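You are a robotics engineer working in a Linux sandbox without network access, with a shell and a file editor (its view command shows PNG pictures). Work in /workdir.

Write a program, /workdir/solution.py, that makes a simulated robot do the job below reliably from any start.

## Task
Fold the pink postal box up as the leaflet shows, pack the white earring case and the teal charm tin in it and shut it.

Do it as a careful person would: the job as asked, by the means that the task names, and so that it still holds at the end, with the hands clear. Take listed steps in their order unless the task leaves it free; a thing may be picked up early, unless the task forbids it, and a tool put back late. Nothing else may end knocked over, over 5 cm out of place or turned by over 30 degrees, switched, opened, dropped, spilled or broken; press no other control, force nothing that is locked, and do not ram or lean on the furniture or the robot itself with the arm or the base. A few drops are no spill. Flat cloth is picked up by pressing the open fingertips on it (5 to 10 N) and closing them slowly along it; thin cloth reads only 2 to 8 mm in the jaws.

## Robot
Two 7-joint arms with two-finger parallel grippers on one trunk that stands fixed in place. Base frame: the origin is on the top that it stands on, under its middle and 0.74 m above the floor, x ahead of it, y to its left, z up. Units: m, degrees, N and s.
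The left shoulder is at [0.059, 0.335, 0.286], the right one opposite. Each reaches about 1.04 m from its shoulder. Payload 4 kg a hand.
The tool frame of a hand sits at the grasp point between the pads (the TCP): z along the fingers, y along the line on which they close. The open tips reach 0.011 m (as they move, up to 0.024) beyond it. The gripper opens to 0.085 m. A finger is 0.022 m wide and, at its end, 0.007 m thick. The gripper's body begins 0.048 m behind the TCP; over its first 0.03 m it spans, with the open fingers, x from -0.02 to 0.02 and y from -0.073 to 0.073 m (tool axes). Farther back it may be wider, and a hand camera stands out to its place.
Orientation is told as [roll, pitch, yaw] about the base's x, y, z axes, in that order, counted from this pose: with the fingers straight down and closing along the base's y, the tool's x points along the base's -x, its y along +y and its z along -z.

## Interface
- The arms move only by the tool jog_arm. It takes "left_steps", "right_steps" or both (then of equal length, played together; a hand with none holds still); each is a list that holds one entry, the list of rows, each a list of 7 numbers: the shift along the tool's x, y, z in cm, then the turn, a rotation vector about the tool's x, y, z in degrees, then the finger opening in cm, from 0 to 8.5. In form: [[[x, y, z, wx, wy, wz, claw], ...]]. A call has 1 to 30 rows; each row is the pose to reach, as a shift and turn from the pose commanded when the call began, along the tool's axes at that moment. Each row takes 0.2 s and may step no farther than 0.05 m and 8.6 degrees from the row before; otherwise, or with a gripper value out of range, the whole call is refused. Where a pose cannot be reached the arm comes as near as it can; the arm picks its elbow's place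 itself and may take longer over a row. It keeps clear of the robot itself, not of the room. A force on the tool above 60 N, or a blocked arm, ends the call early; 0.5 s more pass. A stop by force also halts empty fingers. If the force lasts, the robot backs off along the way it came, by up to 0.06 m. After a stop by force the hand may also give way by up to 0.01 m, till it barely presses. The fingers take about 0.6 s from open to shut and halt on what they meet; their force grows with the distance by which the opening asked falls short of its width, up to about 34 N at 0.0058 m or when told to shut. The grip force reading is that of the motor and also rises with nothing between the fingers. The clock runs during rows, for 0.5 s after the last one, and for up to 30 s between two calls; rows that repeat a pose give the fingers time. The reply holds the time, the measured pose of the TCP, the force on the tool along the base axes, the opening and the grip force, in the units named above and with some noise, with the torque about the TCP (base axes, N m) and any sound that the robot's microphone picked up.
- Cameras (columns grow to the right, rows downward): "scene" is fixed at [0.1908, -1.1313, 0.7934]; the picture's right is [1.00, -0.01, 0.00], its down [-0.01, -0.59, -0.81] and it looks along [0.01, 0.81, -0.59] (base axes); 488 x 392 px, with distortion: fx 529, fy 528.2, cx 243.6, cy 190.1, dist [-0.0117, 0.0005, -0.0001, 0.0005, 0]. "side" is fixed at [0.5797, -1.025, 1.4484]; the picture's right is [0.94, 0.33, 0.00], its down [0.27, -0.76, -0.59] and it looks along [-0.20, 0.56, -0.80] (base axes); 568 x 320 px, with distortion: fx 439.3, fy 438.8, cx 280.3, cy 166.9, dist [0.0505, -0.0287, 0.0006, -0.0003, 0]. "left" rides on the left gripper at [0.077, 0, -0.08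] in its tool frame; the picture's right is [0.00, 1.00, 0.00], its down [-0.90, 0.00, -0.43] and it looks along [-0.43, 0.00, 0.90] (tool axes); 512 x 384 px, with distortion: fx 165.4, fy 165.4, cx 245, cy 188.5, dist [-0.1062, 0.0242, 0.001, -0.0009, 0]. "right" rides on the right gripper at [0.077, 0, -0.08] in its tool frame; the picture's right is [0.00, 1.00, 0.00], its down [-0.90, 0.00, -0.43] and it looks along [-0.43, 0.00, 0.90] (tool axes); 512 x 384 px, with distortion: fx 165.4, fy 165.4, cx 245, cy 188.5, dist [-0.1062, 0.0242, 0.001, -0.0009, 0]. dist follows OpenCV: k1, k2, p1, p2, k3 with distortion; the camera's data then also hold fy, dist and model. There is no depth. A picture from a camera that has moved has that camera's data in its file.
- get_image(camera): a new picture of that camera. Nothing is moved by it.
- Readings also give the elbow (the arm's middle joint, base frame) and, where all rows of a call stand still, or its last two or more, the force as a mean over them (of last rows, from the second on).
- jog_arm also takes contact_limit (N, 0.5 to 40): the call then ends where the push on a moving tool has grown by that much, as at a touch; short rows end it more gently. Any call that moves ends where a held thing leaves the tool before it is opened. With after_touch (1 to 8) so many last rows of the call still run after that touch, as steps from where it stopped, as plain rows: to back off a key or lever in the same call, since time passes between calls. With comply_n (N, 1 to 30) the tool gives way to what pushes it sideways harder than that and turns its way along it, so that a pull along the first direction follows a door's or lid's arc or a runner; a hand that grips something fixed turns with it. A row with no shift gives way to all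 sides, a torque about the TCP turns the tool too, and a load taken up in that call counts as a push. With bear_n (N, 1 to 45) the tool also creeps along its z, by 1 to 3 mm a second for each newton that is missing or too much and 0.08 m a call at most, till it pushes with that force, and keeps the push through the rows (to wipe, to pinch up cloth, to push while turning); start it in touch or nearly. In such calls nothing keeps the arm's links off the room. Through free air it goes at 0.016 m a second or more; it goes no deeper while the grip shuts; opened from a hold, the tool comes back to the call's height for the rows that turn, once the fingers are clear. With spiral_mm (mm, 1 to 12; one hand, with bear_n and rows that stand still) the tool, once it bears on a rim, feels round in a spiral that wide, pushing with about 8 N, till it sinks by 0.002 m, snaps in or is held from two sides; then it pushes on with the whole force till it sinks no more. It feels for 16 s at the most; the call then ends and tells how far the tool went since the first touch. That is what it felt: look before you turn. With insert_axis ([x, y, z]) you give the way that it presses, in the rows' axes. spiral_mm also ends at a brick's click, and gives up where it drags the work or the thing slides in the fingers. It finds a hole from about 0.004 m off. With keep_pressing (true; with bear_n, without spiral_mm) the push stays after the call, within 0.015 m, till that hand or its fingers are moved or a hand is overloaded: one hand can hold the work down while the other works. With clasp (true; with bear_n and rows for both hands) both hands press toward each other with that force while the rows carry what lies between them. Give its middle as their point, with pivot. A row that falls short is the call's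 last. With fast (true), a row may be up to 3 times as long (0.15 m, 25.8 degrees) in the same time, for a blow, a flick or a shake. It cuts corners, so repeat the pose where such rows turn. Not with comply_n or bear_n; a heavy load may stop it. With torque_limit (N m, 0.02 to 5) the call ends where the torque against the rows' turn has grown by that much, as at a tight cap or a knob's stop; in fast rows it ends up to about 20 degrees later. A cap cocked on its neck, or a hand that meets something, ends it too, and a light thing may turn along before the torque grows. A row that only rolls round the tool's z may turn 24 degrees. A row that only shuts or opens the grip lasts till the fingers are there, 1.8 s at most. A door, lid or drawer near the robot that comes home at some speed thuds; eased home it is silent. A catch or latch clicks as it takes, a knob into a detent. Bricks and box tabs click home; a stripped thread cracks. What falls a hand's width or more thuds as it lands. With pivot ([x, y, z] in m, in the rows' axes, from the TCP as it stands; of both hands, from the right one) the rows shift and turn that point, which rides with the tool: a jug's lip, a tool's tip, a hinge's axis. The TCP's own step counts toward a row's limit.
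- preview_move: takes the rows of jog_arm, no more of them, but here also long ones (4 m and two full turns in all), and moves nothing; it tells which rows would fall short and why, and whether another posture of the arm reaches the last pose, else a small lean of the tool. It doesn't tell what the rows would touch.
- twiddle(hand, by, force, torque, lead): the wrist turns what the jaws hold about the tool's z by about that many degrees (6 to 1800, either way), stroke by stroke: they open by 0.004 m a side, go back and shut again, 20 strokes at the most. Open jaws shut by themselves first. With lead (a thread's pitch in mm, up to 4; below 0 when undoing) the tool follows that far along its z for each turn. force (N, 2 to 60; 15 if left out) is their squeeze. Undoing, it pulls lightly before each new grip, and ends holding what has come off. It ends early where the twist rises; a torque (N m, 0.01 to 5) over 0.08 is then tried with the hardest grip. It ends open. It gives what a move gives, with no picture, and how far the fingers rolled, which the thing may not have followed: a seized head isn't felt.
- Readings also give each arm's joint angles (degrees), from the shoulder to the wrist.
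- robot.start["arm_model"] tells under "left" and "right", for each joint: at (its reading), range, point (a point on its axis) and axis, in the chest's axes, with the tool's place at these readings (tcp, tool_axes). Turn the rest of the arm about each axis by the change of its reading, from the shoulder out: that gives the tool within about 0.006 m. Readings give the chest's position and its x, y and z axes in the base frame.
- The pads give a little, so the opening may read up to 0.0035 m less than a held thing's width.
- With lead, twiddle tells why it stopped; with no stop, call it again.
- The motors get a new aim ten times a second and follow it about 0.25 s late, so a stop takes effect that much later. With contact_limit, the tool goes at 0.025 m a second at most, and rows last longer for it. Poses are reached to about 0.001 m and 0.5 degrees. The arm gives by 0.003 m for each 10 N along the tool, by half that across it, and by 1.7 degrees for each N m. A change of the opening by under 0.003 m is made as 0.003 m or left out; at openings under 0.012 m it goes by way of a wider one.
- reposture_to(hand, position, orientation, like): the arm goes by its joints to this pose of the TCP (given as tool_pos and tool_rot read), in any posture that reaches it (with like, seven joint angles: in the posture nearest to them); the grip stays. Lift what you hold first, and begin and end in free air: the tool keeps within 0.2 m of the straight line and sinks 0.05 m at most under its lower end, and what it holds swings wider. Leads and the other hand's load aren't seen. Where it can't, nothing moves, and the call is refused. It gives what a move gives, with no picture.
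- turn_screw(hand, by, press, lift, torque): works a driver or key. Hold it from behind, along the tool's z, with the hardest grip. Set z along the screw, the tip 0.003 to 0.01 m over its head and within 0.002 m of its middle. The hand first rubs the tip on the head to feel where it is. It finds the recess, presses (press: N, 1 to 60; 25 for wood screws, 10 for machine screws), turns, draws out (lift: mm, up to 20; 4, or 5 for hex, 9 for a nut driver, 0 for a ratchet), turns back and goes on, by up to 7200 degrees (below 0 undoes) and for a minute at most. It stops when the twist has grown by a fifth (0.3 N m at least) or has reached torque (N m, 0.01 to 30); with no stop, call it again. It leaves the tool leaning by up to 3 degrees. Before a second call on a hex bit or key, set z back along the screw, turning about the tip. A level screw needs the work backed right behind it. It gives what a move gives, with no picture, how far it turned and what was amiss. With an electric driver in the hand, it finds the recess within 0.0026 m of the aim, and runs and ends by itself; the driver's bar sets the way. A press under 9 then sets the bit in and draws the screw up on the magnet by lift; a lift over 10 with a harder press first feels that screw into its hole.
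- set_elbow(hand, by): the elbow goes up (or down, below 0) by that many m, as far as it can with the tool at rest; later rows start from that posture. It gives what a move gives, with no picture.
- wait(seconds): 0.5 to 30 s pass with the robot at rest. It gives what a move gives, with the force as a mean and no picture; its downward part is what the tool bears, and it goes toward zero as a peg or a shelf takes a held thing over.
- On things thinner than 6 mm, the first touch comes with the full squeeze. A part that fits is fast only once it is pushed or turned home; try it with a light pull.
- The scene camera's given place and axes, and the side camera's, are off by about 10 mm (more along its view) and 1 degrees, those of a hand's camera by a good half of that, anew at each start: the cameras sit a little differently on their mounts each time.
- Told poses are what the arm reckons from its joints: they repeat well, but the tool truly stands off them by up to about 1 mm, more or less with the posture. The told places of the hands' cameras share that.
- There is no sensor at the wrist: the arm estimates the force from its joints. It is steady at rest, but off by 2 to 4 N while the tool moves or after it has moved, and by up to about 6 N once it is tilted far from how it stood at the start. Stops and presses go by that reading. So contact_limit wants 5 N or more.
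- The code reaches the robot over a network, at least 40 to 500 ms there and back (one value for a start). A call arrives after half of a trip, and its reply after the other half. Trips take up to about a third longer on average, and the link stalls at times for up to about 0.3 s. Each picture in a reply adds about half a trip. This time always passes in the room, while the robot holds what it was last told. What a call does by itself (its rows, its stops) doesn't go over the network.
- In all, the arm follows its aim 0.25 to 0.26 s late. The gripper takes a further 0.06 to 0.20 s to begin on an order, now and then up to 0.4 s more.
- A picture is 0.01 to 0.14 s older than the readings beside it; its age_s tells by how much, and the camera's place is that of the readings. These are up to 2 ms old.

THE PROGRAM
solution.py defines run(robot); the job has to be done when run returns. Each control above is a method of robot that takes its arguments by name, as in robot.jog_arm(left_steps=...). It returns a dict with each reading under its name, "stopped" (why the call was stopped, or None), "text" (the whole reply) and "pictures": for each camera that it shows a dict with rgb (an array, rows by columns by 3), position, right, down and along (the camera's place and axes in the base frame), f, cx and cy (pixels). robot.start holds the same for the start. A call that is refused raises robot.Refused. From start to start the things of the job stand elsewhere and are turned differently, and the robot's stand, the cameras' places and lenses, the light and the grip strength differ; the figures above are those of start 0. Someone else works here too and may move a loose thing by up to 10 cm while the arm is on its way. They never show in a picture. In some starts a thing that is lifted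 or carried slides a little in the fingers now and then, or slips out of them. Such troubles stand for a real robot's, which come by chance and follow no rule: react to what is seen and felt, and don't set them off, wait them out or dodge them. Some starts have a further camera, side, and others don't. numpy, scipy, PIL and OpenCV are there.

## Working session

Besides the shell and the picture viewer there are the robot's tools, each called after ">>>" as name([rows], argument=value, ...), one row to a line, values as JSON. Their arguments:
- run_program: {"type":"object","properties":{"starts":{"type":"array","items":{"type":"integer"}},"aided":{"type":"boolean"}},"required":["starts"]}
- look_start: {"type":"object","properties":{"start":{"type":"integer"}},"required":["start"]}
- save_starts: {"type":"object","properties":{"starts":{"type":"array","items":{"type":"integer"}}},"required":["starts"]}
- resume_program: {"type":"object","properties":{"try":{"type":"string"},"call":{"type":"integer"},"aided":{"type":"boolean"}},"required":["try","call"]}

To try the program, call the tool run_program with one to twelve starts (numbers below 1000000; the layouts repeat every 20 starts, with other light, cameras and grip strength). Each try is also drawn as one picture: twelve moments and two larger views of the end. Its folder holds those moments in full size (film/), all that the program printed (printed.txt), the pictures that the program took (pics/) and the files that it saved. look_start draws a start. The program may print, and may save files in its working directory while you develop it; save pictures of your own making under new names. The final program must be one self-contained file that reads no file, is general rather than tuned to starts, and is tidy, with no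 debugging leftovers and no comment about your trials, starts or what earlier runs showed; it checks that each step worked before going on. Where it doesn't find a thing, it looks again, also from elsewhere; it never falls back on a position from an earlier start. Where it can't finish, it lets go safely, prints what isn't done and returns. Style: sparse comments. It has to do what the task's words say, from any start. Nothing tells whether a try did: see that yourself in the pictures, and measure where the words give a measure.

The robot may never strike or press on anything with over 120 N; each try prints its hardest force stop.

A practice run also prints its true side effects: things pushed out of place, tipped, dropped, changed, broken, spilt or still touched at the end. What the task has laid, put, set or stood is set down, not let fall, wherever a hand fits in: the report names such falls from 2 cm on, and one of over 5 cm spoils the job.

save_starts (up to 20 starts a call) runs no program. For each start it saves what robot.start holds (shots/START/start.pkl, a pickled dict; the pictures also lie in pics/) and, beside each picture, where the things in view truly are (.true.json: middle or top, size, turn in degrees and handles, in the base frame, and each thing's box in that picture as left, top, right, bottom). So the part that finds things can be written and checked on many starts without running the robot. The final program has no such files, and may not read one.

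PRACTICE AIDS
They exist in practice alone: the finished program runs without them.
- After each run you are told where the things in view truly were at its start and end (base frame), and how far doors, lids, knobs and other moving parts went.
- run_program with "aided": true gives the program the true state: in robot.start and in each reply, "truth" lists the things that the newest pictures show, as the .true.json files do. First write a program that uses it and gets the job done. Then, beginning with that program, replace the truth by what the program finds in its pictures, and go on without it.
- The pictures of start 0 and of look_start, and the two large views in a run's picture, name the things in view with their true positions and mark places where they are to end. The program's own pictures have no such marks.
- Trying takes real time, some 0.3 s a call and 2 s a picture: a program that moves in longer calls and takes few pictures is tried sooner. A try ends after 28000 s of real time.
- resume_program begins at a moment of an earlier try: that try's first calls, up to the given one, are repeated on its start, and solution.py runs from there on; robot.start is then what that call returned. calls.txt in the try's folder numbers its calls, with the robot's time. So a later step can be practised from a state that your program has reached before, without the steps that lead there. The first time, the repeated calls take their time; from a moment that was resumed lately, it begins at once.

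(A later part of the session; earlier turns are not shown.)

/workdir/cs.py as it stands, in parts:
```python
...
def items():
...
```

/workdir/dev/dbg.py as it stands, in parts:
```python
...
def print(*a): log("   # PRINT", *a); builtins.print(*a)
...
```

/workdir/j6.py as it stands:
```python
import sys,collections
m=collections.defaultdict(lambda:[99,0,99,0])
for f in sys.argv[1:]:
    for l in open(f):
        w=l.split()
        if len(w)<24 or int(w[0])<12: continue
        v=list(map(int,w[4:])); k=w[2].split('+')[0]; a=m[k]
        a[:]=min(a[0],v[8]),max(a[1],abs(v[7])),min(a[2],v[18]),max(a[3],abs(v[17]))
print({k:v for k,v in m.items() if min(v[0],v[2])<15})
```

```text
truly, parts that move: pink postal box right front ear turns from 90 (shut) to 0 (open) degrees: -0 at the start, -25.5 to 143.7 on the way, 89.6 at the end; pink postal box inner wall turns from 90 (shut) to 0 (open) degrees: -0 at the start, -0 to 109.2 on the way, 96.1 at the end; pink postal box wall top turns from 90 (shut) to 0 (open) degrees: -0 at the start, -0 to 97.4 on the way, 83 at the end; pink postal box front wall turns from 90 (shut) to 0 (open) degrees: -0 at the start, -0 to 91.5 on the way, 89.5 at the end; pink postal box right side turns from 90 (shut) to 0 (open) degrees: -0 at the start, -0 to 145.3 on the way, 89.6 at the end; pink postal box left front ear turns from 90 (shut) to 0 (open) degrees: -0 at the start, -27.9 to 144.8 on the way, 89.6 at the end; pink postal box left side turns from 90 (shut) to 0 (open) degrees: -0 at the start, -0 to 146.6 on the way, 89.7 at the end; pink postal box right back ear turns from 90 (shut) to 0 (open) degrees: 0 at the start, -25.4 to 153.1 on the way, 89.4 at the end
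The box is folded, packed and shut.

start 213: the program ran to its end; ended at 837 s after 421 calls; force stops 0; side effects: none; picture: runs/067_start213/film.png
truly, at the start (base frame, m): pink postal box middle [0.258, -0.109, 0.002], turned 27.0 degrees; white earring case middle [0.515, 0.085, 0.017], turned -133.0 degrees; pink postal box inside top [0.257, -0.108, 0.003], turned 27.0 degrees; teal charm tin middle [0.45, 0.144, 0.017], turned -133.0 degrees; order board middle [0.481, 0.115, 0.006], turned -133.0 degrees; pink postal box right front ear middle [0.396, -0.142, 0.002], turned to -0.0 degrees (shut 90.0, open 0.0); pink postal box inner wall middle [0.327, -0.242, 0.002], turned to -0.0 degrees (shut 90.0, open 0.0); pink postal box wall top middle [0.314, -0.217, 0.002], turned to -0.0 degrees (shut 90.0, open 0.0); pink postal box right back ear middle [0.311, 0.021, 0.002], turned to 0.0 degrees (shut 90.0, open 0.0); pink postal box front wall middle [0.301, -0.191, 0.002], turned to -0.0 degrees (shut 90.0, open 0.0); pink postal box right lid wing middle [0.26, 0.097, 0.002], turned to 0.0 degrees (shut 90.0, open 0.0); pink postal box right side middle [0.353, -0.06, 0.002], turned to -0.0 degrees (shut 90.0, open 0.0); pink postal box left front ear middle [0.206, -0.24, 0.002], turned to -0.0 degrees (shut 90.0, open 0.0); pink postal box lid middle [0.176, 0.05, 0.002], turned to -0.0 degrees (shut 90.0, open 0.0); pink postal box back wall middle [0.216, -0.027, 0.002], turned to -0.0 degrees (shut 90.0, open 0.0); pink postal box left side middle [0.163, -0.158, 0.002], turned to -0.0 degrees (shut 90.0, open 0.0)
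truly, at the end (base frame, m): pink postal box middle [0.239, -0.101, 0.002], turned -112.0 degrees; white earring case middle [0.226, -0.133, 0.012], turned -22.0 degrees; pink postal box inside top [0.241, -0.102, 0.003], turned -112.0 degrees; teal charm tin middle [0.251, -0.07, 0.012], turned -16.0 degrees; pink postal box left lid wing middle [0.272, -0.031, 0.032], turned to 88.9 degrees (shut 90.0, open 0.0); pink postal box left side middle [0.27, -0.025, 0.027], turned to 89.6 degrees (shut 90.0, open 0.0); pink postal box lid middle [0.246, -0.104, 0.051], turned to 93.7 degrees (shut 90.0, open 0.0); pink postal box wall top middle [0.18, -0.077, 0.053], turned to 82.8 degrees (shut 90.0, open 0.0); pink postal box left front ear middle [0.2, -0.029, 0.027], turned to 89.6 degrees (shut 90.0, open 0.0); pink postal box left back ear middle [0.318, -0.076, 0.027], turned to 89.4 degrees (shut 90.0, open 0.0); pink postal box lid flap middle [0.188, -0.08, 0.029], turned to 86.1 degrees (shut 90.0, open 0.0); pink postal box inner wall middle [0.184, -0.079, 0.028], turned to 96.3 degrees (shut 90.0, open 0.0); pink postal box front wall middle [0.177, -0.076, 0.027], turned to 89.5 degrees (shut 90.0, open 0.0); pink postal box back wall middle [0.302, -0.126, 0.027], turned to 87.6 degrees (shut 90.0, open 0.0); pink postal box right front ear middle [0.161, -0.126, 0.027], turned to 89.6 degrees (shut 90.0, open 0.0); pink postal box right back ear middle [0.278, -0.174, 0.027], turned to 89.4 degrees (shut 90.0, open 0.0)
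truly, parts that move: pink postal box right front ear turns from 90 (shut) to 0 (open) degrees: -0 at the start, -25.3 to 146.7 on the way, 89.6 at the end; pink postal box inner wall turns from 90 (shut) to 0 (open) degrees: -0 at the start, -0 to 108.7 on the way, 96.3 at the end; pink postal box wall top turns from 90 (shut) to 0 (open) degrees: -0 at the start, -0 to 97.2 on the way, 82.8 at the end; pink postal box right back ear turns from 90 (shut) to 0 (open) degrees: 0 at the start, -25.2 to 152.1 on the way, 89.4 at the end; pink postal box front wall turns from 90 (shut) to 0 (open) degrees: -0 at the start, -0 to 91.3 on the way, 89.5 at the end; pink postal box right lid wing turns from 90 (shut) to 0 (open) degrees: 0 at the start, 0 to 151.6 on the way, 88.9 at the end; pink postal box right side turns from 90 (shut) to 0 (open) degrees: -0 at the start, -0 to 145.3 on the way, 89.6 at the end; pink postal box left front ear turns from 90 (shut) to 0 (open) degrees: -0 at the start, -26.5 to 146.6 on the way, 89.6 at the end
The box is folded, packed and shut.

start 217: the program ran to its end; ended at 946 s after 430 calls; force stops 0; side effects: none; picture: runs/067_start217/film.png
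truly, at the start (base frame, m): pink postal box middle [0.266, -0.162, 0.002], turned 101.0 degrees; white earring case middle [0.297, 0.185, 0.017], turned 3.0 degrees; pink postal box inside top [0.264, -0.162, 0.003], turned 101.0 degrees; teal charm tin middle [0.301, 0.097, 0.017], turned 3.0 degrees; pink postal box left front ear middle [0.377, -0.249, 0.002], turned to -0.0 degrees (shut 90.0, open 0.0); pink postal box left side middle [0.286, -0.267, 0.002], turned to -0.0 degrees (shut 90.0, open 0.0); order board middle [0.299, 0.14, 0.006], turned 3.0 degrees; pink postal box inner wall middle [0.413, -0.133, 0.002], turned to -0.0 degrees (shut 90.0, open 0.0); pink postal box wall top middle [0.385, -0.139, 0.002], turned to -0.0 degrees (shut 90.0, open 0.0); pink postal box front wall middle [0.357, -0.144, 0.002], turned to -0.0 degrees (shut 90.0, open 0.0); pink postal box right front ear middle [0.336, -0.039, 0.002], turned to -0.0 degrees (shut 90.0, open 0.0); pink postal box left back ear middle [0.196, -0.285, 0.002], turned to 0.0 degrees (shut 90.0, open 0.0); pink postal box back wall middle [0.175, -0.18, 0.002], turned to -0.0 degrees (shut 90.0, open 0.0); pink postal box right side middle [0.245, -0.057, 0.002], turned to -0.0 degrees (shut 90.0, open 0.0); pink postal box left lid wing middle [0.105, -0.291, 0.002], turned to 0.0 degrees (shut 90.0, open 0.0); pink postal box right back ear middle [0.155, -0.074, 0.002], turned to 0.0 degrees (shut 90.0, open 0.0)
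truly, at the end (base frame, m): pink postal box middle [0.235, -0.097, 0.002], turned -113.0 degrees; white earring case middle [0.219, -0.129, 0.012], turned 158.0 degrees; pink postal box inside top [0.237, -0.098, 0.003], turned -113.0 degrees; teal charm tin middle [0.244, -0.07, 0.012], turned 158.0 degrees; pink postal box left lid wing middle [0.269, -0.028, 0.033], turned to 89.9 degrees (shut 90.0, open 0.0); pink postal box left side middle [0.267, -0.022, 0.027], turned to 89.6 degrees (shut 90.0, open 0.0); pink postal box lid middle [0.242, -0.1, 0.052], turned to 92.7 degrees (shut 90.0, open 0.0); pink postal box wall top middle [0.177, -0.073, 0.053], turned to 82.6 degrees (shut 90.0, open 0.0); pink postal box left front ear middle [0.197, -0.024, 0.027], turned to 89.6 degrees (shut 90.0, open 0.0); pink postal box left back ear middle [0.314, -0.072, 0.027], turned to 89.4 degrees (shut 90.0, open 0.0); pink postal box lid flap middle [0.184, -0.076, 0.031], turned to 87.0 degrees (shut 90.0, open 0.0); pink postal box inner wall middle [0.18, -0.074, 0.028], turned to 96.5 degrees (shut 90.0, open 0.0); pink postal box front wall middle [0.174, -0.071, 0.027], turned to 89.5 degrees (shut 90.0, open 0.0); order board middle [0.3, 0.139, 0.006], turned 3.0 degrees; pink postal box back wall middle [0.298, -0.123, 0.027], turned to 87.5 degrees (shut 90.0, open 0.0); pink postal box right front ear middle [0.157, -0.121, 0.027], turned to 89.6 degrees (shut 90.0, open 0.0)
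truly, parts that move: pink postal box left front ear turns from 90 (shut) to 0 (open) degrees: -0 at the start, -26.3 to 144.5 on the way, 89.6 at the end; pink postal box left side turns from 90 (shut) to 0 (open) degrees: -0 at the start, -0 to 145.6 on the way, 89.6 at the end; pink postal box inner wall turns from 90 (shut) to 0 (open) degrees: -0 at the start, -0 to 109.5 on the way, 96.5 at the end; pink postal box wall top turns from 90 (shut) to 0 (open) degrees: -0 at the start, -0 to 97.3 on the way, 82.6 at the end; pink postal box front wall turns from 90 (shut) to 0 (open) degrees: -0 at the start, -0 to 92 on the way, 89.5 at the end; pink postal box right front ear turns from 90 (shut) to 0 (open) degrees: -0 at the start, -25.4 to 146.2 on the way, 89.6 at the end; pink postal box left back ear turns from 90 (shut) to 0 (open) degrees: 0 at the start, -26.3 to 151.8 on the way, 89.4 at the end; pink postal box back wall turns from 90 (shut) to 0 (open) degrees: -0 at the start, -0 to 90.5 on the way, 87.5 at the end
The box is folded, packed and shut.

start 204: the program ran to its end; ended at 802 s after 427 calls; force stops 0; side effects: none; picture: runs/067_start204/film.png
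truly, at the start (base frame, m): pink postal box middle [0.307, -0.156, 0.002], turned 112.0 degrees; white earring case middle [0.217, 0.107, 0.017], turned 107.0 degrees; pink postal box inside top [0.305, -0.157, 0.003], turned 112.0 degrees; teal charm tin middle [0.302, 0.132, 0.017], turned 107.0 degrees; pink postal box left front ear middle [0.433, -0.22, 0.002], turned to -0.0 degrees (shut 90.0, open 0.0); pink postal box left side middle [0.348, -0.256, 0.002], turned to -0.0 degrees (shut 90.0, open 0.0); order board middle [0.261, 0.12, 0.006], turned 107.0 degrees; pink postal box right front ear middle [0.352, -0.022, 0.002], turned to -0.0 degrees (shut 90.0, open 0.0); pink postal box left back ear middle [0.263, -0.29, 0.002], turned to 0.0 degrees (shut 90.0, open 0.0); pink postal box inner wall middle [0.445, -0.1, 0.002], turned to -0.0 degrees (shut 90.0, open 0.0); pink postal box front wall middle [0.392, -0.121, 0.002], turned to -0.0 degrees (shut 90.0, open 0.0); pink postal box wall top middle [0.419, -0.11, 0.002], turned to -0.0 degrees (shut 90.0, open 0.0); pink postal box back wall middle [0.222, -0.191, 0.002], turned to -0.0 degrees (shut 90.0, open 0.0); pink postal box left lid wing middle [0.175, -0.314, 0.002], turned to 0.0 degrees (shut 90.0, open 0.0); pink postal box right side middle [0.266, -0.057, 0.002], turned to -0.0 degrees (shut 90.0, open 0.0); pink postal box lid middle [0.141, -0.224, 0.002], turned to -0.0 degrees (shut 90.0, open 0.0)
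truly, at the end (base frame, m): pink postal box middle [0.241, -0.101, 0.002], turned -111.0 degrees; white earring case middle [0.229, -0.133, 0.012], turned -21.0 degrees; pink postal box inside top [0.243, -0.102, 0.003], turned -111.0 degrees; teal charm tin middle [0.253, -0.071, 0.012], turned -21.0 degrees; pink postal box left lid wing middle [0.274, -0.031, 0.032], turned to 88.7 degrees (shut 90.0, open 0.0); pink postal box left side middle [0.271, -0.025, 0.027], turned to 89.6 degrees (shut 90.0, open 0.0); pink postal box lid middle [0.248, -0.104, 0.051], turned to 93.5 degrees (shut 90.0, open 0.0); pink postal box wall top middle [0.182, -0.078, 0.053], turned to 82.6 degrees (shut 90.0, open 0.0); pink postal box left front ear middle [0.201, -0.029, 0.027], turned to 89.6 degrees (shut 90.0, open 0.0); pink postal box left back ear middle [0.32, -0.075, 0.027], turned to 89.4 degrees (shut 90.0, open 0.0); pink postal box lid flap middle [0.19, -0.081, 0.029], turned to 86.2 degrees (shut 90.0, open 0.0); pink postal box inner wall middle [0.186, -0.08, 0.028], turned to 96.5 degrees (shut 90.0, open 0.0); pink postal box front wall middle [0.179, -0.077, 0.027], turned to 89.5 degrees (shut 90.0, open 0.0); pink postal box back wall middle [0.304, -0.126, 0.027], turned to 87.6 degrees (shut 90.0, open 0.0); order board middle [0.262, 0.119, 0.006], turned 106.0 degrees; pink postal box right front ear middle [0.163, -0.127, 0.027], turned to 89.6 degrees (shut 90.0, open 0.0)
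truly, parts that move: pink postal box left front ear turns from 90 (shut) to 0 (open) degrees: -0 at the start, -27.9 to 144.7 on the way, 89.6 at the end; pink postal box left side turns from 90 (shut) to 0 (open) degrees: -0 at the start, -0 to 146.4 on the way, 89.6 at the end; pink postal box right front ear turns from 90 (shut) to 0 (open) degrees: -0 at the start, -26.4 to 145.3 on the way, 89.6 at the end; pink postal box left back ear turns from 90 (shut) to 0 (open) degrees: 0 at the start, -27.9 to 151.5 on the way, 89.4 at the end; pink postal box inner wall turns from 90 (shut) to 0 (open) degrees: -0 at the start, -0 to 110.8 on the way, 96.5 at the end; pink postal box front wall turns from 90 (shut) to 0 (open) degrees: -0 at the start, -0 to 91.3 on the way, 89.5 at the end; pink postal box wall top turns from 90 (shut) to 0 (open) degrees: -0 at the start, -0 to 97.4 on the way, 82.6 at the end; pink postal box back wall turns from 90 (shut) to 0 (open) degrees: -0 at the start, -0.2 to 90.5 on the way, 87.6 at the end
The box is folded, packed and shut.

start 211: the program ran to its end; ended at 820 s after 445 calls; force stops 0; side effects: none; picture: runs/067_start211/film.png
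truly, at the start (base frame, m): pink postal box middle [0.216, -0.129, 0.002], turned 31.0 degrees; white earring case middle [0.417, 0.024, 0.017], turned -149.0 degrees; pink postal box inside top [0.215, -0.127, 0.003], turned 31.0 degrees; teal charm tin middle [0.373, 0.1, 0.017], turned -149.0 degrees; pink postal box right front ear middle [0.355, -0.152, 0.002], turned to -0.0 degrees (shut 90.0, open 0.0); pink postal box inner wall middle [0.293, -0.257, 0.002], turned to -0.0 degrees (shut 90.0, open 0.0); pink postal box wall top middle [0.279, -0.232, 0.002], turned to -0.0 degrees (shut 90.0, open 0.0); order board middle [0.394, 0.063, 0.006], turned -149.0 degrees; pink postal box front wall middle [0.264, -0.208, 0.002], turned to -0.0 degrees (shut 90.0, open 0.0); pink postal box right side middle [0.307, -0.073, 0.002], turned to -0.0 degrees (shut 90.0, open 0.0); pink postal box right back ear middle [0.259, 0.005, 0.002], turned to 0.0 degrees (shut 90.0, open 0.0); pink postal box left front ear middle [0.172, -0.263, 0.002], turned to -0.0 degrees (shut 90.0, open 0.0); pink postal box right lid wing middle [0.203, 0.077, 0.002], turned to 0.0 degrees (shut 90.0, open 0.0)
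truly, at the end (base frame, m): pink postal box middle [0.236, -0.1, 0.002], turned -110.0 degrees; white earring case middle [0.223, -0.131, 0.012], turned -20.0 degrees; pink postal box inside top [0.237, -0.101, 0.003], turned -110.0 degrees; teal charm tin middle [0.247, -0.068, 0.012], turned -20.0 degrees; pink postal box left lid wing middle [0.265, -0.029, 0.03], turned to 89.8 degrees (shut 90.0, open 0.0); pink postal box left side middle [0.264, -0.023, 0.027], turned to 89.6 degrees (shut 90.0, open 0.0); pink postal box lid middle [0.24, -0.102, 0.049], turned to 93.0 degrees (shut 90.0, open 0.0); pink postal box wall top middle [0.176, -0.078, 0.053], turned to 82.6 degrees (shut 90.0, open 0.0); pink postal box left back ear middle [0.313, -0.072, 0.027], turned to 89.6 degrees (shut 90.0, open 0.0); pink postal box left front ear middle [0.194, -0.029, 0.027], turned to 89.6 degrees (shut 90.0, open 0.0); pink postal box inner wall middle [0.18, -0.079, 0.028], turned to 96.5 degrees (shut 90.0, open 0.0); pink postal box back wall middle [0.298, -0.123, 0.027], turned to 90.0 degrees (shut 90.0, open 0.0); pink postal box lid flap middle [0.183, -0.081, 0.025], turned to 87.1 degrees (shut 90.0, open 0.0); pink postal box front wall middle [0.173, -0.077, 0.027], turned to 89.5 degrees (shut 90.0, open 0.0); pink postal box right back ear middle [0.277, -0.172, 0.027], turned to 89.6 degrees (shut 90.0, open 0.0); pink postal box right front ear middle [0.158, -0.127, 0.027], turned to 89.6 degrees (shut 90.0, open 0.0)
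truly, parts that move: pink postal box right front ear turns from 90 (shut) to 0 (open) degrees: -0 at the start, -26.5 to 144.3 on the way, 89.6 at the end; pink postal box inner wall turns from 90 (shut) to 0 (open) degrees: -0 at the start, -0 to 108.5 on the way, 96.5 at the end; pink postal box wall top turns from 90 (shut) to 0 (open) degrees: -0 at the start, -0 to 97.2 on the way, 82.6 at the end; pink postal box front wall turns from 90 (shut) to 0 (open) degrees: -0 at the start, -0 to 91.5 on the way, 89.5 at the end; pink postal box right side turns from 90 (shut) to 0 (open) degrees: -0 at the start, -0 to 145.7 on the way, 89.6 at the end; pink postal box right back ear turns from 90 (shut) to 0 (open) degrees: 0 at the start, -26.5 to 149.7 on the way, 89.6 at the end; pink postal box left front ear turns from 90 (shut) to 0 (open) degrees: -0 at the start, -26.8 to 146.5 on the way, 89.6 at the end; pink postal box right lid wing turns from 90 (shut) to 0 (open) degrees: 0 at the start, 0 to 148.4 on the way, 88 at the end
The box is folded, packed and shut.

start 216: the program ran to its end; ended at 835 s after 439 calls; force stops 0; side effects: none; picture: runs/067_start216/film.png
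truly, at the start (base frame, m): pink postal box middle [0.161, -0.151, 0.002], turned 36.0 degrees; white earring case middle [0.329, -0.013, 0.017], turned 119.0 degrees; pink postal box inside top [0.16, -0.15, 0.003], turned 36.0 degrees; teal charm tin middle [0.406, 0.03, 0.017], turned 119.0 degrees; order board middle [0.369, 0.009, 0.006], turned 119.0 degrees; pink postal box right side middle [0.248, -0.088, 0.002], turned to -0.0 degrees (shut 90.0, open 0.0); pink postal box right front ear middle [0.302, -0.163, 0.002], turned to -0.0 degrees (shut 90.0, open 0.0); pink postal box inner wall middle [0.248, -0.272, 0.002], turned to -0.0 degrees (shut 90.0, open 0.0); pink postal box right back ear middle [0.194, -0.014, 0.002], turned to 0.0 degrees (shut 90.0, open 0.0); pink postal box wall top middle [0.232, -0.249, 0.002], turned to -0.0 degrees (shut 90.0, open 0.0); pink postal box front wall middle [0.215, -0.226, 0.002], turned to -0.0 degrees (shut 90.0, open 0.0); pink postal box right lid wing middle [0.132, 0.053, 0.002], turned to 0.0 degrees (shut 90.0, open 0.0); pink postal box left front ear middle [0.128, -0.289, 0.002], turned to -0.0 degrees (shut 90.0, open 0.0); pink postal box back wall middle [0.107, -0.076, 0.002], turned to -0.0 degrees (shut 90.0, open 0.0)
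truly, at the end (base frame, m): pink postal box middle [0.16, -0.153, 0.002], turned -114.0 degrees; white earring case middle [0.144, -0.184, 0.012], turned -24.0 degrees; pink postal box inside top [0.162, -0.154, 0.003], turned -114.0 degrees; teal charm tin middle [0.172, -0.125, 0.012], turned -29.0 degrees; pink postal box left lid wing middle [0.197, -0.085, 0.03], turned to 88.5 degrees (shut 90.0, open 0.0); pink postal box left back ear middle [0.24, -0.131, 0.027], turned to 89.5 degrees (shut 90.0, open 0.0); pink postal box left side middle [0.194, -0.079, 0.027], turned to 89.8 degrees (shut 90.0, open 0.0); pink postal box lid middle [0.167, -0.156, 0.049], turned to 95.4 degrees (shut 90.0, open 0.0); pink postal box back wall middle [0.222, -0.181, 0.027], turned to 87.7 degrees (shut 90.0, open 0.0); pink postal box left front ear middle [0.124, -0.079, 0.027], turned to 89.6 degrees (shut 90.0, open 0.0); order board middle [0.368, 0.011, 0.006], turned 119.0 degrees; pink postal box wall top middle [0.102, -0.127, 0.053], turned to 82.4 degrees (shut 90.0, open 0.0); pink postal box inner wall middle [0.106, -0.129, 0.028], turned to 96.7 degrees (shut 90.0, open 0.0); pink postal box right back ear middle [0.196, -0.228, 0.027], turned to 89.5 degrees (shut 90.0, open 0.0); pink postal box front wall middle [0.099, -0.126, 0.027], turned to 89.5 degrees (shut 90.0, open 0.0); pink postal box right side middle [0.127, -0.228, 0.027], turned to 89.8 degrees (shut 90.0, open 0.0)
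truly, parts that move: pink postal box right side turns from 90 (shut) to 0 (open) degrees: -0 at the start, -0 to 145.9 on the way, 89.8 at the end; pink postal box right front ear turns from 90 (shut) to 0 (open) degrees: -0 at the start, -27.1 to 146.1 on the way, 89.6 at the end; pink postal box inner wall turns from 90 (shut) to 0 (open) degrees: -0 at the start, -0 to 109.6 on the way, 96.7 at the end; pink postal box right back ear turns from 90 (shut) to 0 (open) degrees: 0 at the start, -27.1 to 150.8 on the way, 89.5 at the end; pink postal box wall top turns from 90 (shut) to 0 (open) degrees: -0 at the start, -0 to 97.3 on the way, 82.4 at the end; pink postal box front wall turns from 90 (shut) to 0 (open) degrees: -0 at the start, -0 to 91.3 on the way, 89.5 at the end; pink postal box right lid wing turns from 90 (shut) to 0 (open) degrees: 0 at the start, 0 to 151.7 on the way, 88.7 at the end; pink postal box left front ear turns from 90 (shut) to 0 (open) degrees: -0 at the start, -27.9 to 144.6 on the way, 89.6 at the end
The box is folded, packed and shut.

start 200: the program ran to its end; ended at 826 s after 434 calls; force stops 0; side effects: none; picture: runs/067_start200/film.png
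truly, at the start (base frame, m): pink postal box middle [0.287, -0.189, 0.002], turned 54.0 degrees; white earring case middle [0.37, 0.164, 0.017], turned -55.0 degrees; pink postal box inside top [0.286, -0.188, 0.003], turned 54.0 degrees; teal charm tin middle [0.298, 0.114, 0.017], turned -55.0 degrees; order board middle [0.333, 0.138, 0.006], turned -55.0 degrees; pink postal box inner wall middle [0.409, -0.276, 0.002], turned to -0.0 degrees (shut 90.0, open 0.0); pink postal box wall top middle [0.386, -0.26, 0.002], turned to -0.0 degrees (shut 90.0, open 0.0); pink postal box front wall middle [0.362, -0.243, 0.002], turned to -0.0 degrees (shut 90.0, open 0.0); pink postal box right front ear middle [0.425, -0.156, 0.002], turned to -0.0 degrees (shut 90.0, open 0.0); pink postal box left front ear middle [0.3, -0.33, 0.002], turned to -0.0 degrees (shut 90.0, open 0.0); pink postal box right side middle [0.35, -0.102, 0.002], turned to -0.0 degrees (shut 90.0, open 0.0); pink postal box right back ear middle [0.275, -0.049, 0.002], turned to 0.0 degrees (shut 90.0, open 0.0); pink postal box left side middle [0.225, -0.276, 0.002], turned to -0.0 degrees (shut 90.0, open 0.0); pink postal box right lid wing middle [0.195, -0.005, 0.002], turned to 0.0 degrees (shut 90.0, open 0.0); pink postal box back wall middle [0.212, -0.135, 0.002], turned to -0.0 degrees (shut 90.0, open 0.0)
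truly, at the end (base frame, m): pink postal box middle [0.241, -0.1, 0.002], turned -110.0 degrees; white earring case middle [0.229, -0.134, 0.012], turned 160.0 degrees; pink postal box inside top [0.243, -0.101, 0.003], turned -110.0 degrees; teal charm tin middle [0.252, -0.07, 0.012], turned 162.0 degrees; pink postal box left lid wing middle [0.271, -0.028, 0.03], turned to 88.6 degrees (shut 90.0, open 0.0); pink postal box left side middle [0.269, -0.023, 0.027], turned to 89.6 degrees (shut 90.0, open 0.0); pink postal box lid middle [0.246, -0.102, 0.049], turned to 93.2 degrees (shut 90.0, open 0.0); pink postal box wall top middle [0.181, -0.078, 0.053], turned to 81.9 degrees (shut 90.0, open 0.0); pink postal box left front ear middle [0.2, -0.029, 0.027], turned to 89.6 degrees (shut 90.0, open 0.0); pink postal box left back ear middle [0.319, -0.072, 0.027], turned to 89.6 degrees (shut 90.0, open 0.0); pink postal box inner wall middle [0.185, -0.079, 0.028], turned to 97.2 degrees (shut 90.0, open 0.0); pink postal box lid flap middle [0.188, -0.081, 0.025], turned to 87.0 degrees (shut 90.0, open 0.0); pink postal box front wall middle [0.178, -0.077, 0.027], turned to 89.5 degrees (shut 90.0, open 0.0); pink postal box back wall middle [0.304, -0.123, 0.027], turned to 89.8 degrees (shut 90.0, open 0.0); order board middle [0.335, 0.137, 0.006], turned -55.0 degrees; pink postal box right front ear middle [0.163, -0.127, 0.027], turned to 89.6 degrees (shut 90.0, open 0.0)
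truly, parts that move: pink postal box inner wall turns from 90 (shut) to 0 (open) degrees: -0 at the start, -0 to 106.3 on the way, 97.2 at the end; pink postal box wall top turns from 90 (shut) to 0 (open) degrees: -0 at the start, -0 to 97.4 on the way, 81.9 at the end; pink postal box front wall turns from 90 (shut) to 0 (open) degrees: -0 at the start, -0 to 91.4 on the way, 89.5 at the end; pink postal box right front ear turns from 90 (shut) to 0 (open) degrees: -0 at the start, -25.8 to 145.4 on the way, 89.6 at the end; pink postal box left front ear turns from 90 (shut) to 0 (open) degrees: -0 at the start, -27.3 to 145.9 on the way, 89.6 at the end; pink postal box right side turns from 90 (shut) to 0 (open) degrees: -0 at the start, -0 to 145.5 on the way, 89.6 at the end; pink postal box right back ear turns from 90 (shut) to 0 (open) degrees: 0 at the start, -25.8 to 151.5 on the way, 89.6 at the end; pink postal box left side turns from 90 (shut) to 0 (open) degrees: -0 at the start, -0 to 146 on the way, 89.6 at the end
The box is folded, packed and shut.

start 207: the program ran to its end; ended at 905 s after 442 calls; force stops 0; side effects: none; picture: runs/067_start207/film.png
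truly, at the start (base frame, m): pink postal box middle [0.256, -0.202, 0.002], turned 84.0 degrees; white earring case middle [0.314, 0.035, 0.017], turned -107.0 degrees; pink postal box inside top [0.254, -0.201, 0.003], turned 84.0 degrees; teal charm tin middle [0.23, 0.061, 0.017], turned -107.0 degrees; order board middle [0.271, 0.048, 0.006], turned -107.0 degrees; pink postal box right front ear middle [0.359, -0.105, 0.002], turned to -0.0 degrees (shut 90.0, open 0.0); pink postal box right side middle [0.267, -0.095, 0.002], turned to -0.0 degrees (shut 90.0, open 0.0); pink postal box left front ear middle [0.337, -0.318, 0.002], turned to -0.0 degrees (shut 90.0, open 0.0); pink postal box inner wall middle [0.405, -0.217, 0.002], turned to -0.0 degrees (shut 90.0, open 0.0); pink postal box right back ear middle [0.176, -0.086, 0.002], turned to 0.0 degrees (shut 90.0, open 0.0); pink postal box front wall middle [0.348, -0.211, 0.002], turned to -0.0 degrees (shut 90.0, open 0.0); pink postal box wall top middle [0.376, -0.214, 0.002], turned to -0.0 degrees (shut 90.0, open 0.0); pink postal box left side middle [0.245, -0.308, 0.002], turned to -0.0 degrees (shut 90.0, open 0.0); pink postal box back wall middle [0.164, -0.192, 0.002], turned to -0.0 degrees (shut 90.0, open 0.0); pink postal box right lid wing middle [0.085, -0.087, 0.002], turned to 0.0 degrees (shut 90.0, open 0.0); pink postal box left back ear middle [0.153, -0.298, 0.002], turned to 0.0 degrees (shut 90.0, open 0.0)
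truly, at the end (base frame, m): pink postal box middle [0.249, -0.151, 0.002], turned -114.0 degrees; pink postal box left lid wing middle [0.284, -0.083, 0.031], turned to 89.6 degrees (shut 90.0, open 0.0); pink postal box left side middle [0.282, -0.077, 0.027], turned to 89.7 degrees (shut 90.0, open 0.0); pink postal box lid middle [0.255, -0.154, 0.05], turned to 94.8 degrees (shut 90.0, open 0.0); pink postal box wall top middle [0.191, -0.126, 0.053], turned to 82.9 degrees (shut 90.0, open 0.0); pink postal box left front ear middle [0.212, -0.078, 0.027], turned to 89.6 degrees (shut 90.0, open 0.0); pink postal box left back ear middle [0.328, -0.129, 0.027], turned to 89.5 degrees (shut 90.0, open 0.0); pink postal box inner wall middle [0.194, -0.127, 0.028], turned to 96.3 degrees (shut 90.0, open 0.0); pink postal box lid flap middle [0.198, -0.129, 0.026], turned to 84.8 degrees (shut 90.0, open 0.0); pink postal box front wall middle [0.188, -0.124, 0.027], turned to 89.5 degrees (shut 90.0, open 0.0); pink postal box back wall middle [0.31, -0.179, 0.027], turned to 87.6 degrees (shut 90.0, open 0.0); order board middle [0.271, 0.049, 0.006], turned -108.0 degrees; pink postal box right back ear middle [0.285, -0.226, 0.027], turned to 89.5 degrees (shut 90.0, open 0.0); pink postal box right lid wing middle [0.221, -0.224, 0.031], turned to 88.3 degrees (shut 90.0, open 0.0); pink postal box right side middle [0.215, -0.226, 0.027], turned to 89.7 degrees (shut 90.0, open 0.0)
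truly, parts that move: pink postal box right front ear turns from 90 (shut) to 0 (open) degrees: -0 at the start, -26.5 to 146.1 on the way, 89.6 at the end; pink postal box right side turns from 90 (shut) to 0 (open) degrees: -0 at the start, -0 to 145.7 on the way, 89.7 at the end; pink postal box left front ear turns from 90 (shut) to 0 (open) degrees: -0 at the start, -26.1 to 144 on the way, 89.6 at the end; pink postal box inner wall turns from 90 (shut) to 0 (open) degrees: -0 at the start, -0 to 108.8 on the way, 96.3 at the end; pink postal box right back ear turns from 90 (shut) to 0 (open) degrees: 0 at the start, -26.5 to 151.1 on the way, 89.5 at the end; pink postal box front wall turns from 90 (shut) to 0 (open) degrees: -0 at the start, -0 to 91.6 on the way, 89.5 at the end; pink postal box wall top turns from 90 (shut) to 0 (open) degrees: -0 at the start, -0 to 97.4 on the way, 82.9 at the end; pink postal box left side turns from 90 (shut) to 0 (open) degrees: -0 at the start, -0 to 145.6 on the way, 89.7 at the end
The box is folded, packed and shut.
```

```bash
cd /workdir; python3 sm.py 10 | cut -c1-700; python3 j6.py 2>/dev/null | tail -5
```

```text
== runs/067_start219 mean err [-0.4  0.5  0. ]
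26(254,-165,90) . . . <58 overhead+10 ELBOW 375> <58 overhead+10 ['the left upper arm leant on something, up to 37 N', 'stopped in row 14 (left hand): the arm was blocked (upper a> 64(298,-33,103) 74(299,-4,93) 96(298,-3,93) <109 overhead+10 ELBOW 368> + + + + + CLICK 201(300,-4,92) 217(195,1,270) + + + + + + 322(-3.4, -0.5, 0.0)(246,-101,257) 326(-3.4, -0.4, 0.0)(246,-101,257) + . . . . + . + . . 376(-3.5, -0.8, 0.1)(242,-101,257) . . + . . + < PRINT The box is folded, packed and shut.>
== runs/067_start211 mean err [-1.2  0.2 -0.6]
31(214,-129,31) . . . 67(252,-100,33) 79(295,-17,76) 89(301,-1,86) 100(301,-1,88) 122(301,-1,88) + + + + + CLICK 223(303,-2,87) 240(196,-1,269) + + + + + + 346(-4.1, -0.1, -0.3)(245,-100,257) 350(-4.1, -0.1, -0.3)(245,-100,256) + . . . . 377(-3.5, 0.8, -0.6)(243,-100,256) . + . . 399(-3.2, -0.2, -0.5)(240,-100,256) . . 422(-3.1, 0.8, -0.5) w-:81/90 . . 445(-3.6, 1.1, -0.7) w-:80/90 < PRINT The box is folded, packed and shut.>
== runs/067_start213 mean err [-1.1  0.1 -0.2]
26(257,-109,27) 31tray(-32.6, 27.4, -0.5) . . 63(300,-19,80) 73(301,-3,86) 95(301,-3,86) + + + + + CLICK 197(303,-4,86) 213(196,-2,270) + + + + + + 319(-3.3, -0.2, -0.0)(245,-101,257) 323(-3.2, -0.2, 0.0)(245,-101,257) + . . . . 352(-3.1, 0.2, -0.5)(243,-100,256) . + . . 374(-3.2, -0.8, -0.0)(240,-100,256) . . 398 w-:80/89 . . 421 w-:79/89 < PRINT The box is folded, packed and shut.>
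== runs/067_start200 mean err [ 0.  -0.3  0.3]
25(288,-190,55) . . . 57(271,-120,58) 68(264,-100,59) 80(298,-12,82) 91(300,-2,87) 113(299,-2,87) + 143a0.73 s-:86/86 + + + CLICK 215(301,-2,87) 232(197,-1,270) + + + + + + + + + . . . . + . + . . + . . 413 back:84/90 w-:82/89 . . + < PRINT The box is folded, packed and shut.>
== runs/067_start204 mean err [-0.7  0.  -0.2]
29(307,-156,112) . . . 60(273,-108,116) 70(290,-5,96) 81(296,-1,92) 103(296,-0,92) + + + + + CLICK 207(298,-1,92) 223(196,-2,270) + + + + + + + + + . . . . 361(-3.2, -0.4, -0.2)(245,-100,256) . + . . + . . 406 w-:81/89 . . 427(239,-100,248) < PRINT The box is folded, packed and shut.>
== runs/067_start202 mean err [-1.4  0.4 -0.2]
25(202,-154,92) . . . 57(277,-46,101) 67(294,-7,93) 89(293,-6,93) 106 s+:83/86 + + + + CLICK 194(293,-8,92) 210(194,1,270) + + + + + + 317(-4.0, 0.2, 0.1) flap:57/63 321(-4.0, 0.1, 0.1) flap:56/63 + . . . . 348(-3.4, 0.5, -0.4)(243,-100,256) . + . . 370(-3.4, -0.2, -0.0)(240,-100,257) . . 393(-3.3, 2.8, -0.3) back:81/88 w-:80/90 . . 413(-3.5, 2.9, -0.3)(235,-99,249) < PRINT The box is folded, packed and shut.>
== runs/067_start208 mean err [-0.  -0.2 -0.1]
27(303,-129,78) . . . 58(276,-104,79) 68(300,-14,89) 78(300,-6,89) 100(300,-7,89) + + + + + CLICK 204(302,-8,89) 220(196,-0,270) + + + + + + + + + . . . . + . + . . + . . 400 w-:80/90 . . 420 w-:81/90 < PRINT The box is folded, packed and shut.>
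== runs/067_start207 mean err [-0.7 -0.3 -0.1]
31(256,-202,84) . . . 62(262,-117,90) 72(295,-24,97) 82(300,-3,92) 104(300,-2,92) + + + + + CLICK 206(301,-3,92) 223(196,-2,270) + + + + + + 331(-3.1, -0.5, 0.1)(245,-99,257) 336(-3.1, -0.5, 0.0)(245,-99,257) + . . . . 365(-3.2, -0.8, 0.2)(244,-99,257) . + . . + . . 411 w-:81/90 . 427(246,-150,246) . 442 w-:82/90 < PRINT The box is folded, packed and shut.>
== runs/067_start216 mean err [-1.4  1.3 -0.2]
28(160,-149,35) . . . 59(237,-108,42) 72(302,-18,78) 82(302,-2,86) 104(302,-2,86) + + + + + CLICK 205(302,-4,85) 221(196,2,270) + + + + + + 329(-3.8, 1.0, -0.2)(245,-99,257) 333(-3.8, 0.8, -0.1)(245,-100,257) + . . . . 360(-3.4, 0.4, -0.2)(243,-100,256) . + . . 383(-3.1, 0.5, -0.3)(240,-99,256) . . 406(-3.2, 2.6, -0.5) w-:80/89 . 423 flap:46/84 w-:79/88 . 439(159,-152,246) < PRINT The box is folded, packed and shut.>
== runs/067_start217 mean err [-2.4 -0.9  0.2]
30(265,-163,101) . . . 62(261,-109,105) 73(289,-12,95) 83(299,-1,91) 105(299,0,91) + + + + + CLICK 211(300,-1,91) 227(195,-1,270) + + + + + + 331(-5.4, -0.4, -0.1)(245,-99,257) 335(-5.4, -0.4, -0.1)(245,-99,257) + . . . . 362(-5.2, -0.3, 0.1)(242,-99,256) . + . . 385(-4.9, -0.8, 0.2)(237,-98,256) . . 408(-3.4, -0.6, 0.6) w-:80/90 . . 430(-3.5, -0.2, 0.5) back:81/88 < PRINT The box is folded, packed and shut.>
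{}
```

View /workdir/runs/067_start217/film.png

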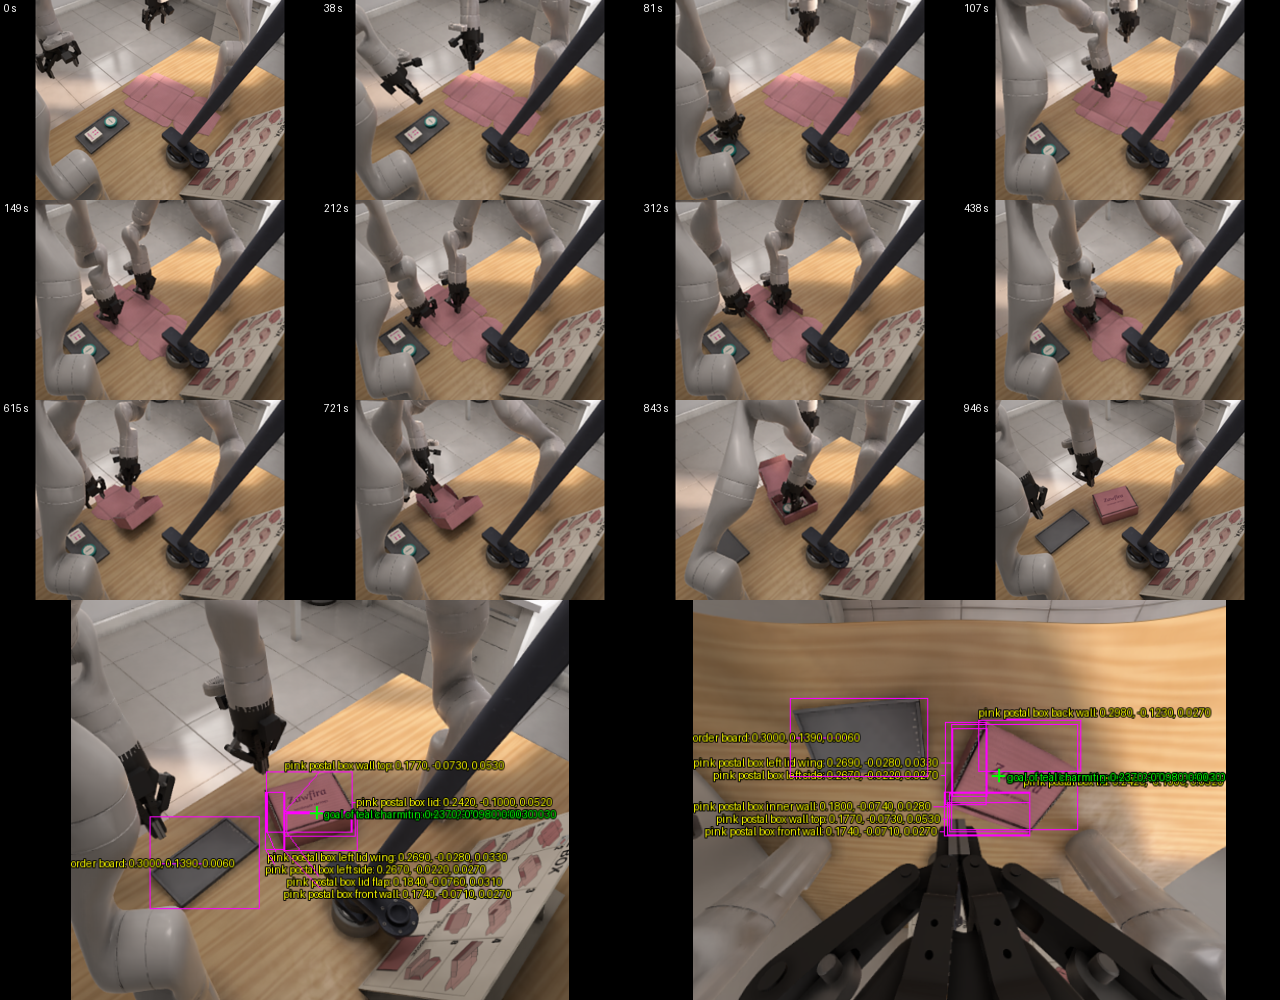

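```bash
cd /workdir && sed -n '1,400p' runs/067_start219/elbow.txt | awk '$1>=44 && $1<=64 || $1>=100 && $1<=114'; grep -n "#58" runs/067_start219/log.txt | cut -c1-400; cat runs/067_start219/printed.txt; sed -n 55,60p runs/067_start219/calls.txt | cut -c1-400
```

```text
44 jog_arm slide_tray+13 2.3 200 317 682 8 20 -29 135 20 29 -54 120 -305 702 28 8 27 118 -5 55 2
45 jog_arm overhead+8 1.4 185 349 687 -6 18 -37 115 3 63 -33 149 -292 695 27 13 27 113 -6 61 4
46 set_elbow overhead+10 1.5 171 322 692 7 16 -21 115 -2 63 -27 149 -292 695 27 13 27 113 -6 61 4
47 jog_arm overhead+10 2.8 158 330 695 3 14 -19 114 -1 68 -22 136 -201 679 62 21 13 101 -9 62 -45
48 wait overhead+11 1.1 158 330 695 3 14 -19 114 -1 68 -22 135 -201 679 62 21 13 101 -9 62 -45
51 jog_arm approach+4 3.9 250 157 619 44 38 -20 93 3 57 -62 118 -307 702 27 8 26 118 -5 54 2
52 jog_arm approach+4 1.8 246 90 577 53 46 -18 79 4 60 -68 119 -307 702 27 8 26 118 -5 54 2
53 jog_arm drag+11 3.4 259 64 544 54 52 -16 82 5 52 -68 119 -307 702 27 8 26 118 -5 54 2
54 jog_arm drag+12 1.2 260 63 542 54 53 -16 82 5 51 -68 119 -307 702 27 8 26 118 -5 54 2
55 jog_arm drag+13 4.4 301 183 598 32 42 -18 109 8 36 -54 119 -307 702 27 8 26 118 -5 54 2
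56 jog_arm drag+15 1.9 266 214 634 31 34 -20 107 5 47 -53 119 -307 702 27 8 26 118 -5 54 2
57 jog_arm overhead+8 2.2 221 251 666 28 26 -24 99 3 63 -52 149 -290 695 28 13 29 113 -7 61 4
58 jog_arm overhead+10 4.5 208 375 677 -14 22 -50 113 -5 57 56 164 -298 692 20 15 5 115 -22 66 85
59 set_elbow overhead+8 2.2 166 306 692 16 15 -11 114 -20 60 73 165 -298 692 20 15 5 115 -22 66 85
60 jog_arm overhead+8 0.8 166 306 692 16 15 -11 114 -20 60 73 165 -298 692 20 15 5 115 -22 66 85
61 jog_arm overhead+10 3.4 133 273 696 41 13 3 112 -4 59 -36 124 -264 696 50 12 14 112 -6 59 -33
62 wait overhead+11 1.2 133 273 696 41 13 3 112 -4 59 -36 124 -264 696 50 12 14 112 -6 59 -33
100 jog_arm fold_up+13 1.0 274 221 631 28 35 -10 130 -5 10 -35 243 -157 623 45 37 5 124 -46 26 5
101 jog_arm fold_up+14 4.3 241 232 653 30 29 -10 128 -5 18 -36 243 -157 623 45 37 5 124 -46 26 5
102 jog_arm fold_up+15 2.2 307 299 625 8 36 -23 133 -7 8 -23 243 -157 623 45 37 5 124 -46 26 5
103 jog_arm fold_up+16 3.2 336 322 603 3 42 -34 122 -12 20 -20 243 -157 623 45 37 5 124 -46 26 5
104 wait fold_up+17 9.6 339 322 601 3 42 -34 122 -12 20 -20 244 -157 623 45 37 5 124 -46 26 5
105 jog_arm fold_up+18 1.7 301 332 631 1 35 -32 125 -12 23 -20 244 -157 623 44 37 5 124 -46 26 5
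106 jog_arm fold_up+21 1.3 278 336 646 0 32 -33 124 -13 27 -21 181 -186 662 52 26 14 122 -36 39 -6
107 set_elbow overhead+8 1.3 267 314 652 6 30 -25 124 -22 28 -11 181 -185 662 52 26 14 122 -36 39 -6
108 jog_arm overhead+8 1.5 170 340 692 -2 16 -24 119 -21 50 -10 133 -254 693 49 14 19 118 -25 57 -13
109 jog_arm overhead+10 3.4 194 368 683 -13 20 -43 114 -9 59 65 157 -286 693 27 14 10 115 -24 64 84
110 set_elbow overhead+10 1.3 185 350 687 -6 18 -33 114 -12 60 69 157 -286 693 27 14 10 115 -24 64 84
111 wait overhead+11 1.1 185 350 687 -6 18 -34 114 -12 60 69 157 -286 693 27 14 10 115 -24 64 84
114 set_elbow approach+4 2.8 166 310 692 13 15 -8 114 -20 62 78 157 -286 693 27 14 10 115 -24 64 84
17:   #58 overhead+10 ELBOW 375
18:   #58 overhead+10 ['the left upper arm leant on something, up to 37 N', 'stopped in row 14 (left hand): the arm was blocked (upper arm on something outside); the commanded pose is now the measured one']
The box is folded, packed and shut.
55 93.8 s jog_arm
56 95.7 s jog_arm
57 97.9 s jog_arm
58 102.4 s jog_arm
59 104.6 s set_elbow
60 105.4 s jog_arm
```

```bash
cd /workdir && cat > ey.py <<'E'
"""python3 ey.py GLOB: largest left elbow y per caller"""
import sys,glob,collections
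R=collections.defaultdict(list)
for g in sys.argv[1:]:
  for f in glob.glob('runs/'+g+'/elbow.txt'):
    prev=''
    for l in open(f):
        w=l.split()
        if len(w)<24: continue
        who=w[2]
        if not who.startswith(('overhead','approach')): prev=who.split('+')[0]
        R[(prev,who.split('+')[0])].append((int(w[5]),-int(w[15]),f[5:17],w[0]))
for k,v in sorted(R.items(),key=lambda kv:-max(kv[1])[0])[:16]:
    print(k,len(v),[ (a,c[-3:],d) for a,b,c,d in sorted(v)[-5:]],'right',max(b for a,b,c,d in v))
E
python3 ey.py '06[4-7]_*'; cat kin.py | head -60; grep -n "elbow\|def " mock.py | head -50
```

```text
('lay_out', 'lay_out') 86 [(343, '134', '2'), (343, '134', '1'), (355, '109', '1'), (380, '110', '2'), (380, '110', '1')] right 560
('drag', 'overhead') 638 [(350, '101', '58'), (350, '101', '59'), (360, '112', '61'), (368, '101', '57'), (375, '219', '58')] right 365
('fold_up', 'overhead') 591 [(355, '118', '113'), (355, '107', '105'), (364, '110', '105'), (368, '124', '116'), (368, '219', '109')] right 390
('lay_out', 'overhead') 573 [(344, '211', '18'), (344, '211', '19'), (354, '110', '16'), (354, '109', '15'), (361, '109', '9')] right 382
('slide_tray', 'overhead') 267 [(343, '112', '48'), (345, '211', '50'), (345, '211', '51'), (349, '219', '45'), (351, '113', '429')] right 331
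('fold_up', 'approach') 290 [(310, '219', '114'), (340, '110', '110'), (342, '204', '121'), (343, '202', '107'), (345, '217', '123')] right 347
('drag', 'approach') 102 [(334, '124', '70'), (335, '110', '60'), (338, '134', '75'), (340, '126', '82'), (341, '103', '62')] right 349
('fold_up', 'fold_up') 1210 [(335, '134', '118'), (336, '219', '106'), (337, '103', '105'), (339, '122', '99'), (340, '126', '124')] right 276
('carry', 'overhead') 489 [(318, '135', '435'), (320, '135', '467'), (320, '135', '468'), (329, '135', '465'), (335, '135', '466')] right 356
('repeat', 'overhead') 32 [(314, '135', '488'), (329, '135', '454'), (329, '135', '455'), (335, '135', '422'), (335, '135', '423')] right 305
('carry', 'carry') 616 [(330, '135', '460'), (330, '135', '461'), (330, '135', '462'), (330, '135', '463'), (330, '135', '464')] right 419
('repeat', 'approach') 5 [(252, '124', '386'), (317, '135', '491'), (319, '135', '427'), (325, '135', '426'), (330, '135', '458')] right 290
('slide_tray', 'slide_tray') 219 [(309, '112', '47'), (310, '134', '45'), (317, '219', '44'), (319, '111', '48'), (322, '113', '39')] right 331
('push_lid', 'overhead') 152 [(304, '113', '410'), (305, '207', '407'), (305, '115', '403'), (306, '211', '418'), (307, '217', '404')] right 317
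('fold_ear', 'overhead') 363 [(299, '124', '251'), (303, '112', '239'), (303, '112', '238'), (306, '124', '237'), (306, '124', '238')] right 328
('put_in', 'overhead') 234 [(299, '135', '382'), (300, '122', '350'), (300, '122', '351'), (300, '122', '366'), (300, '122', '367')] right 320
import pickle, types, numpy as np
exec(open('dev/a_rig.py').read())
def fk(M,q,chest=(0,0,286)):
    R=np.eye(3); t=np.zeros(3); P=[];Ax=[]
    for i in range(7):
        p=np.array(M['point'][i])*1000; a=np.array(M['axis'][i])
        P.append(R@p+t+chest); Ax.append(R@a)
        Ri=rot(a,q[i]-M['at'][i]); t=t+R@(p-Ri@p); R=R@Ri
    return Pose(R@np.array(M['tcp'])*1000+t+chest, R@np.array(M['tool_axes']).T,0),np.array(P),np.array(Ax)
if __name__=='__main__':
    np.set_printoptions(precision=1,suppress=True)
    for i in (3,12):
        s=pickle.load(open(f'shots/{i}/start.pkl','rb')); A=Arms(types.SimpleNamespace(start=s))
        for h in HANDS:
            for q in ([20,30,0,110,20,50,70],[-40,30,0,120,-60,30,-120]):
                print(h,q,A.posture(h,fk(s['arm_model'][h],q)[0]))
    for i in range(20):
        s=pickle.load(open(f'shots/{i}/start.pkl','rb')); print(i,*[(np.round(s[h+'_joint angles']).astype(int).tolist(),np.round(s[h+'_tool_pos'],2).tolist(),round(s[h+'_tool_rot'][2])) for h in HANDS])
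6:def cloud(w):
8:    def box(x0,x1,y0,y1,d0,d1,ref=24):
12:    def cyl(r,d0,d1):
24:    def __init__(s,i):
29:    def jac(s,h,q):
31:    def ik(s,h,goal,q=None,it=8):
38:    def rep(s,text=''):
44:            r.update({h+'_tool_pos':p.p/1000,h+'_tool_rot':Rotation.from_matrix(p.R@DOWN).as_euler('xyz',degrees=True),h+'_force':[0,0,0],h+'_gripper_width':s.w[h]/1000,h+'_finger_force':0,h+'_joint angles':s.q[h].copy(),h+'_elbow':P[3]/1000})
46:    def points(s,h):
50:    def check(s,W):
64:    def jog_arm(s,fast=False,**kw):
80:    def set_elbow(s,hand,by):
90:    def reposture_to(s,hand,position,orientation,like):
95:    def wait(s,seconds): s.t+=seconds; return s.rep()
96:    def get_image(s,camera): return {'truth':s.T,'pictures':{camera:s.start['pictures'][camera]}}
```

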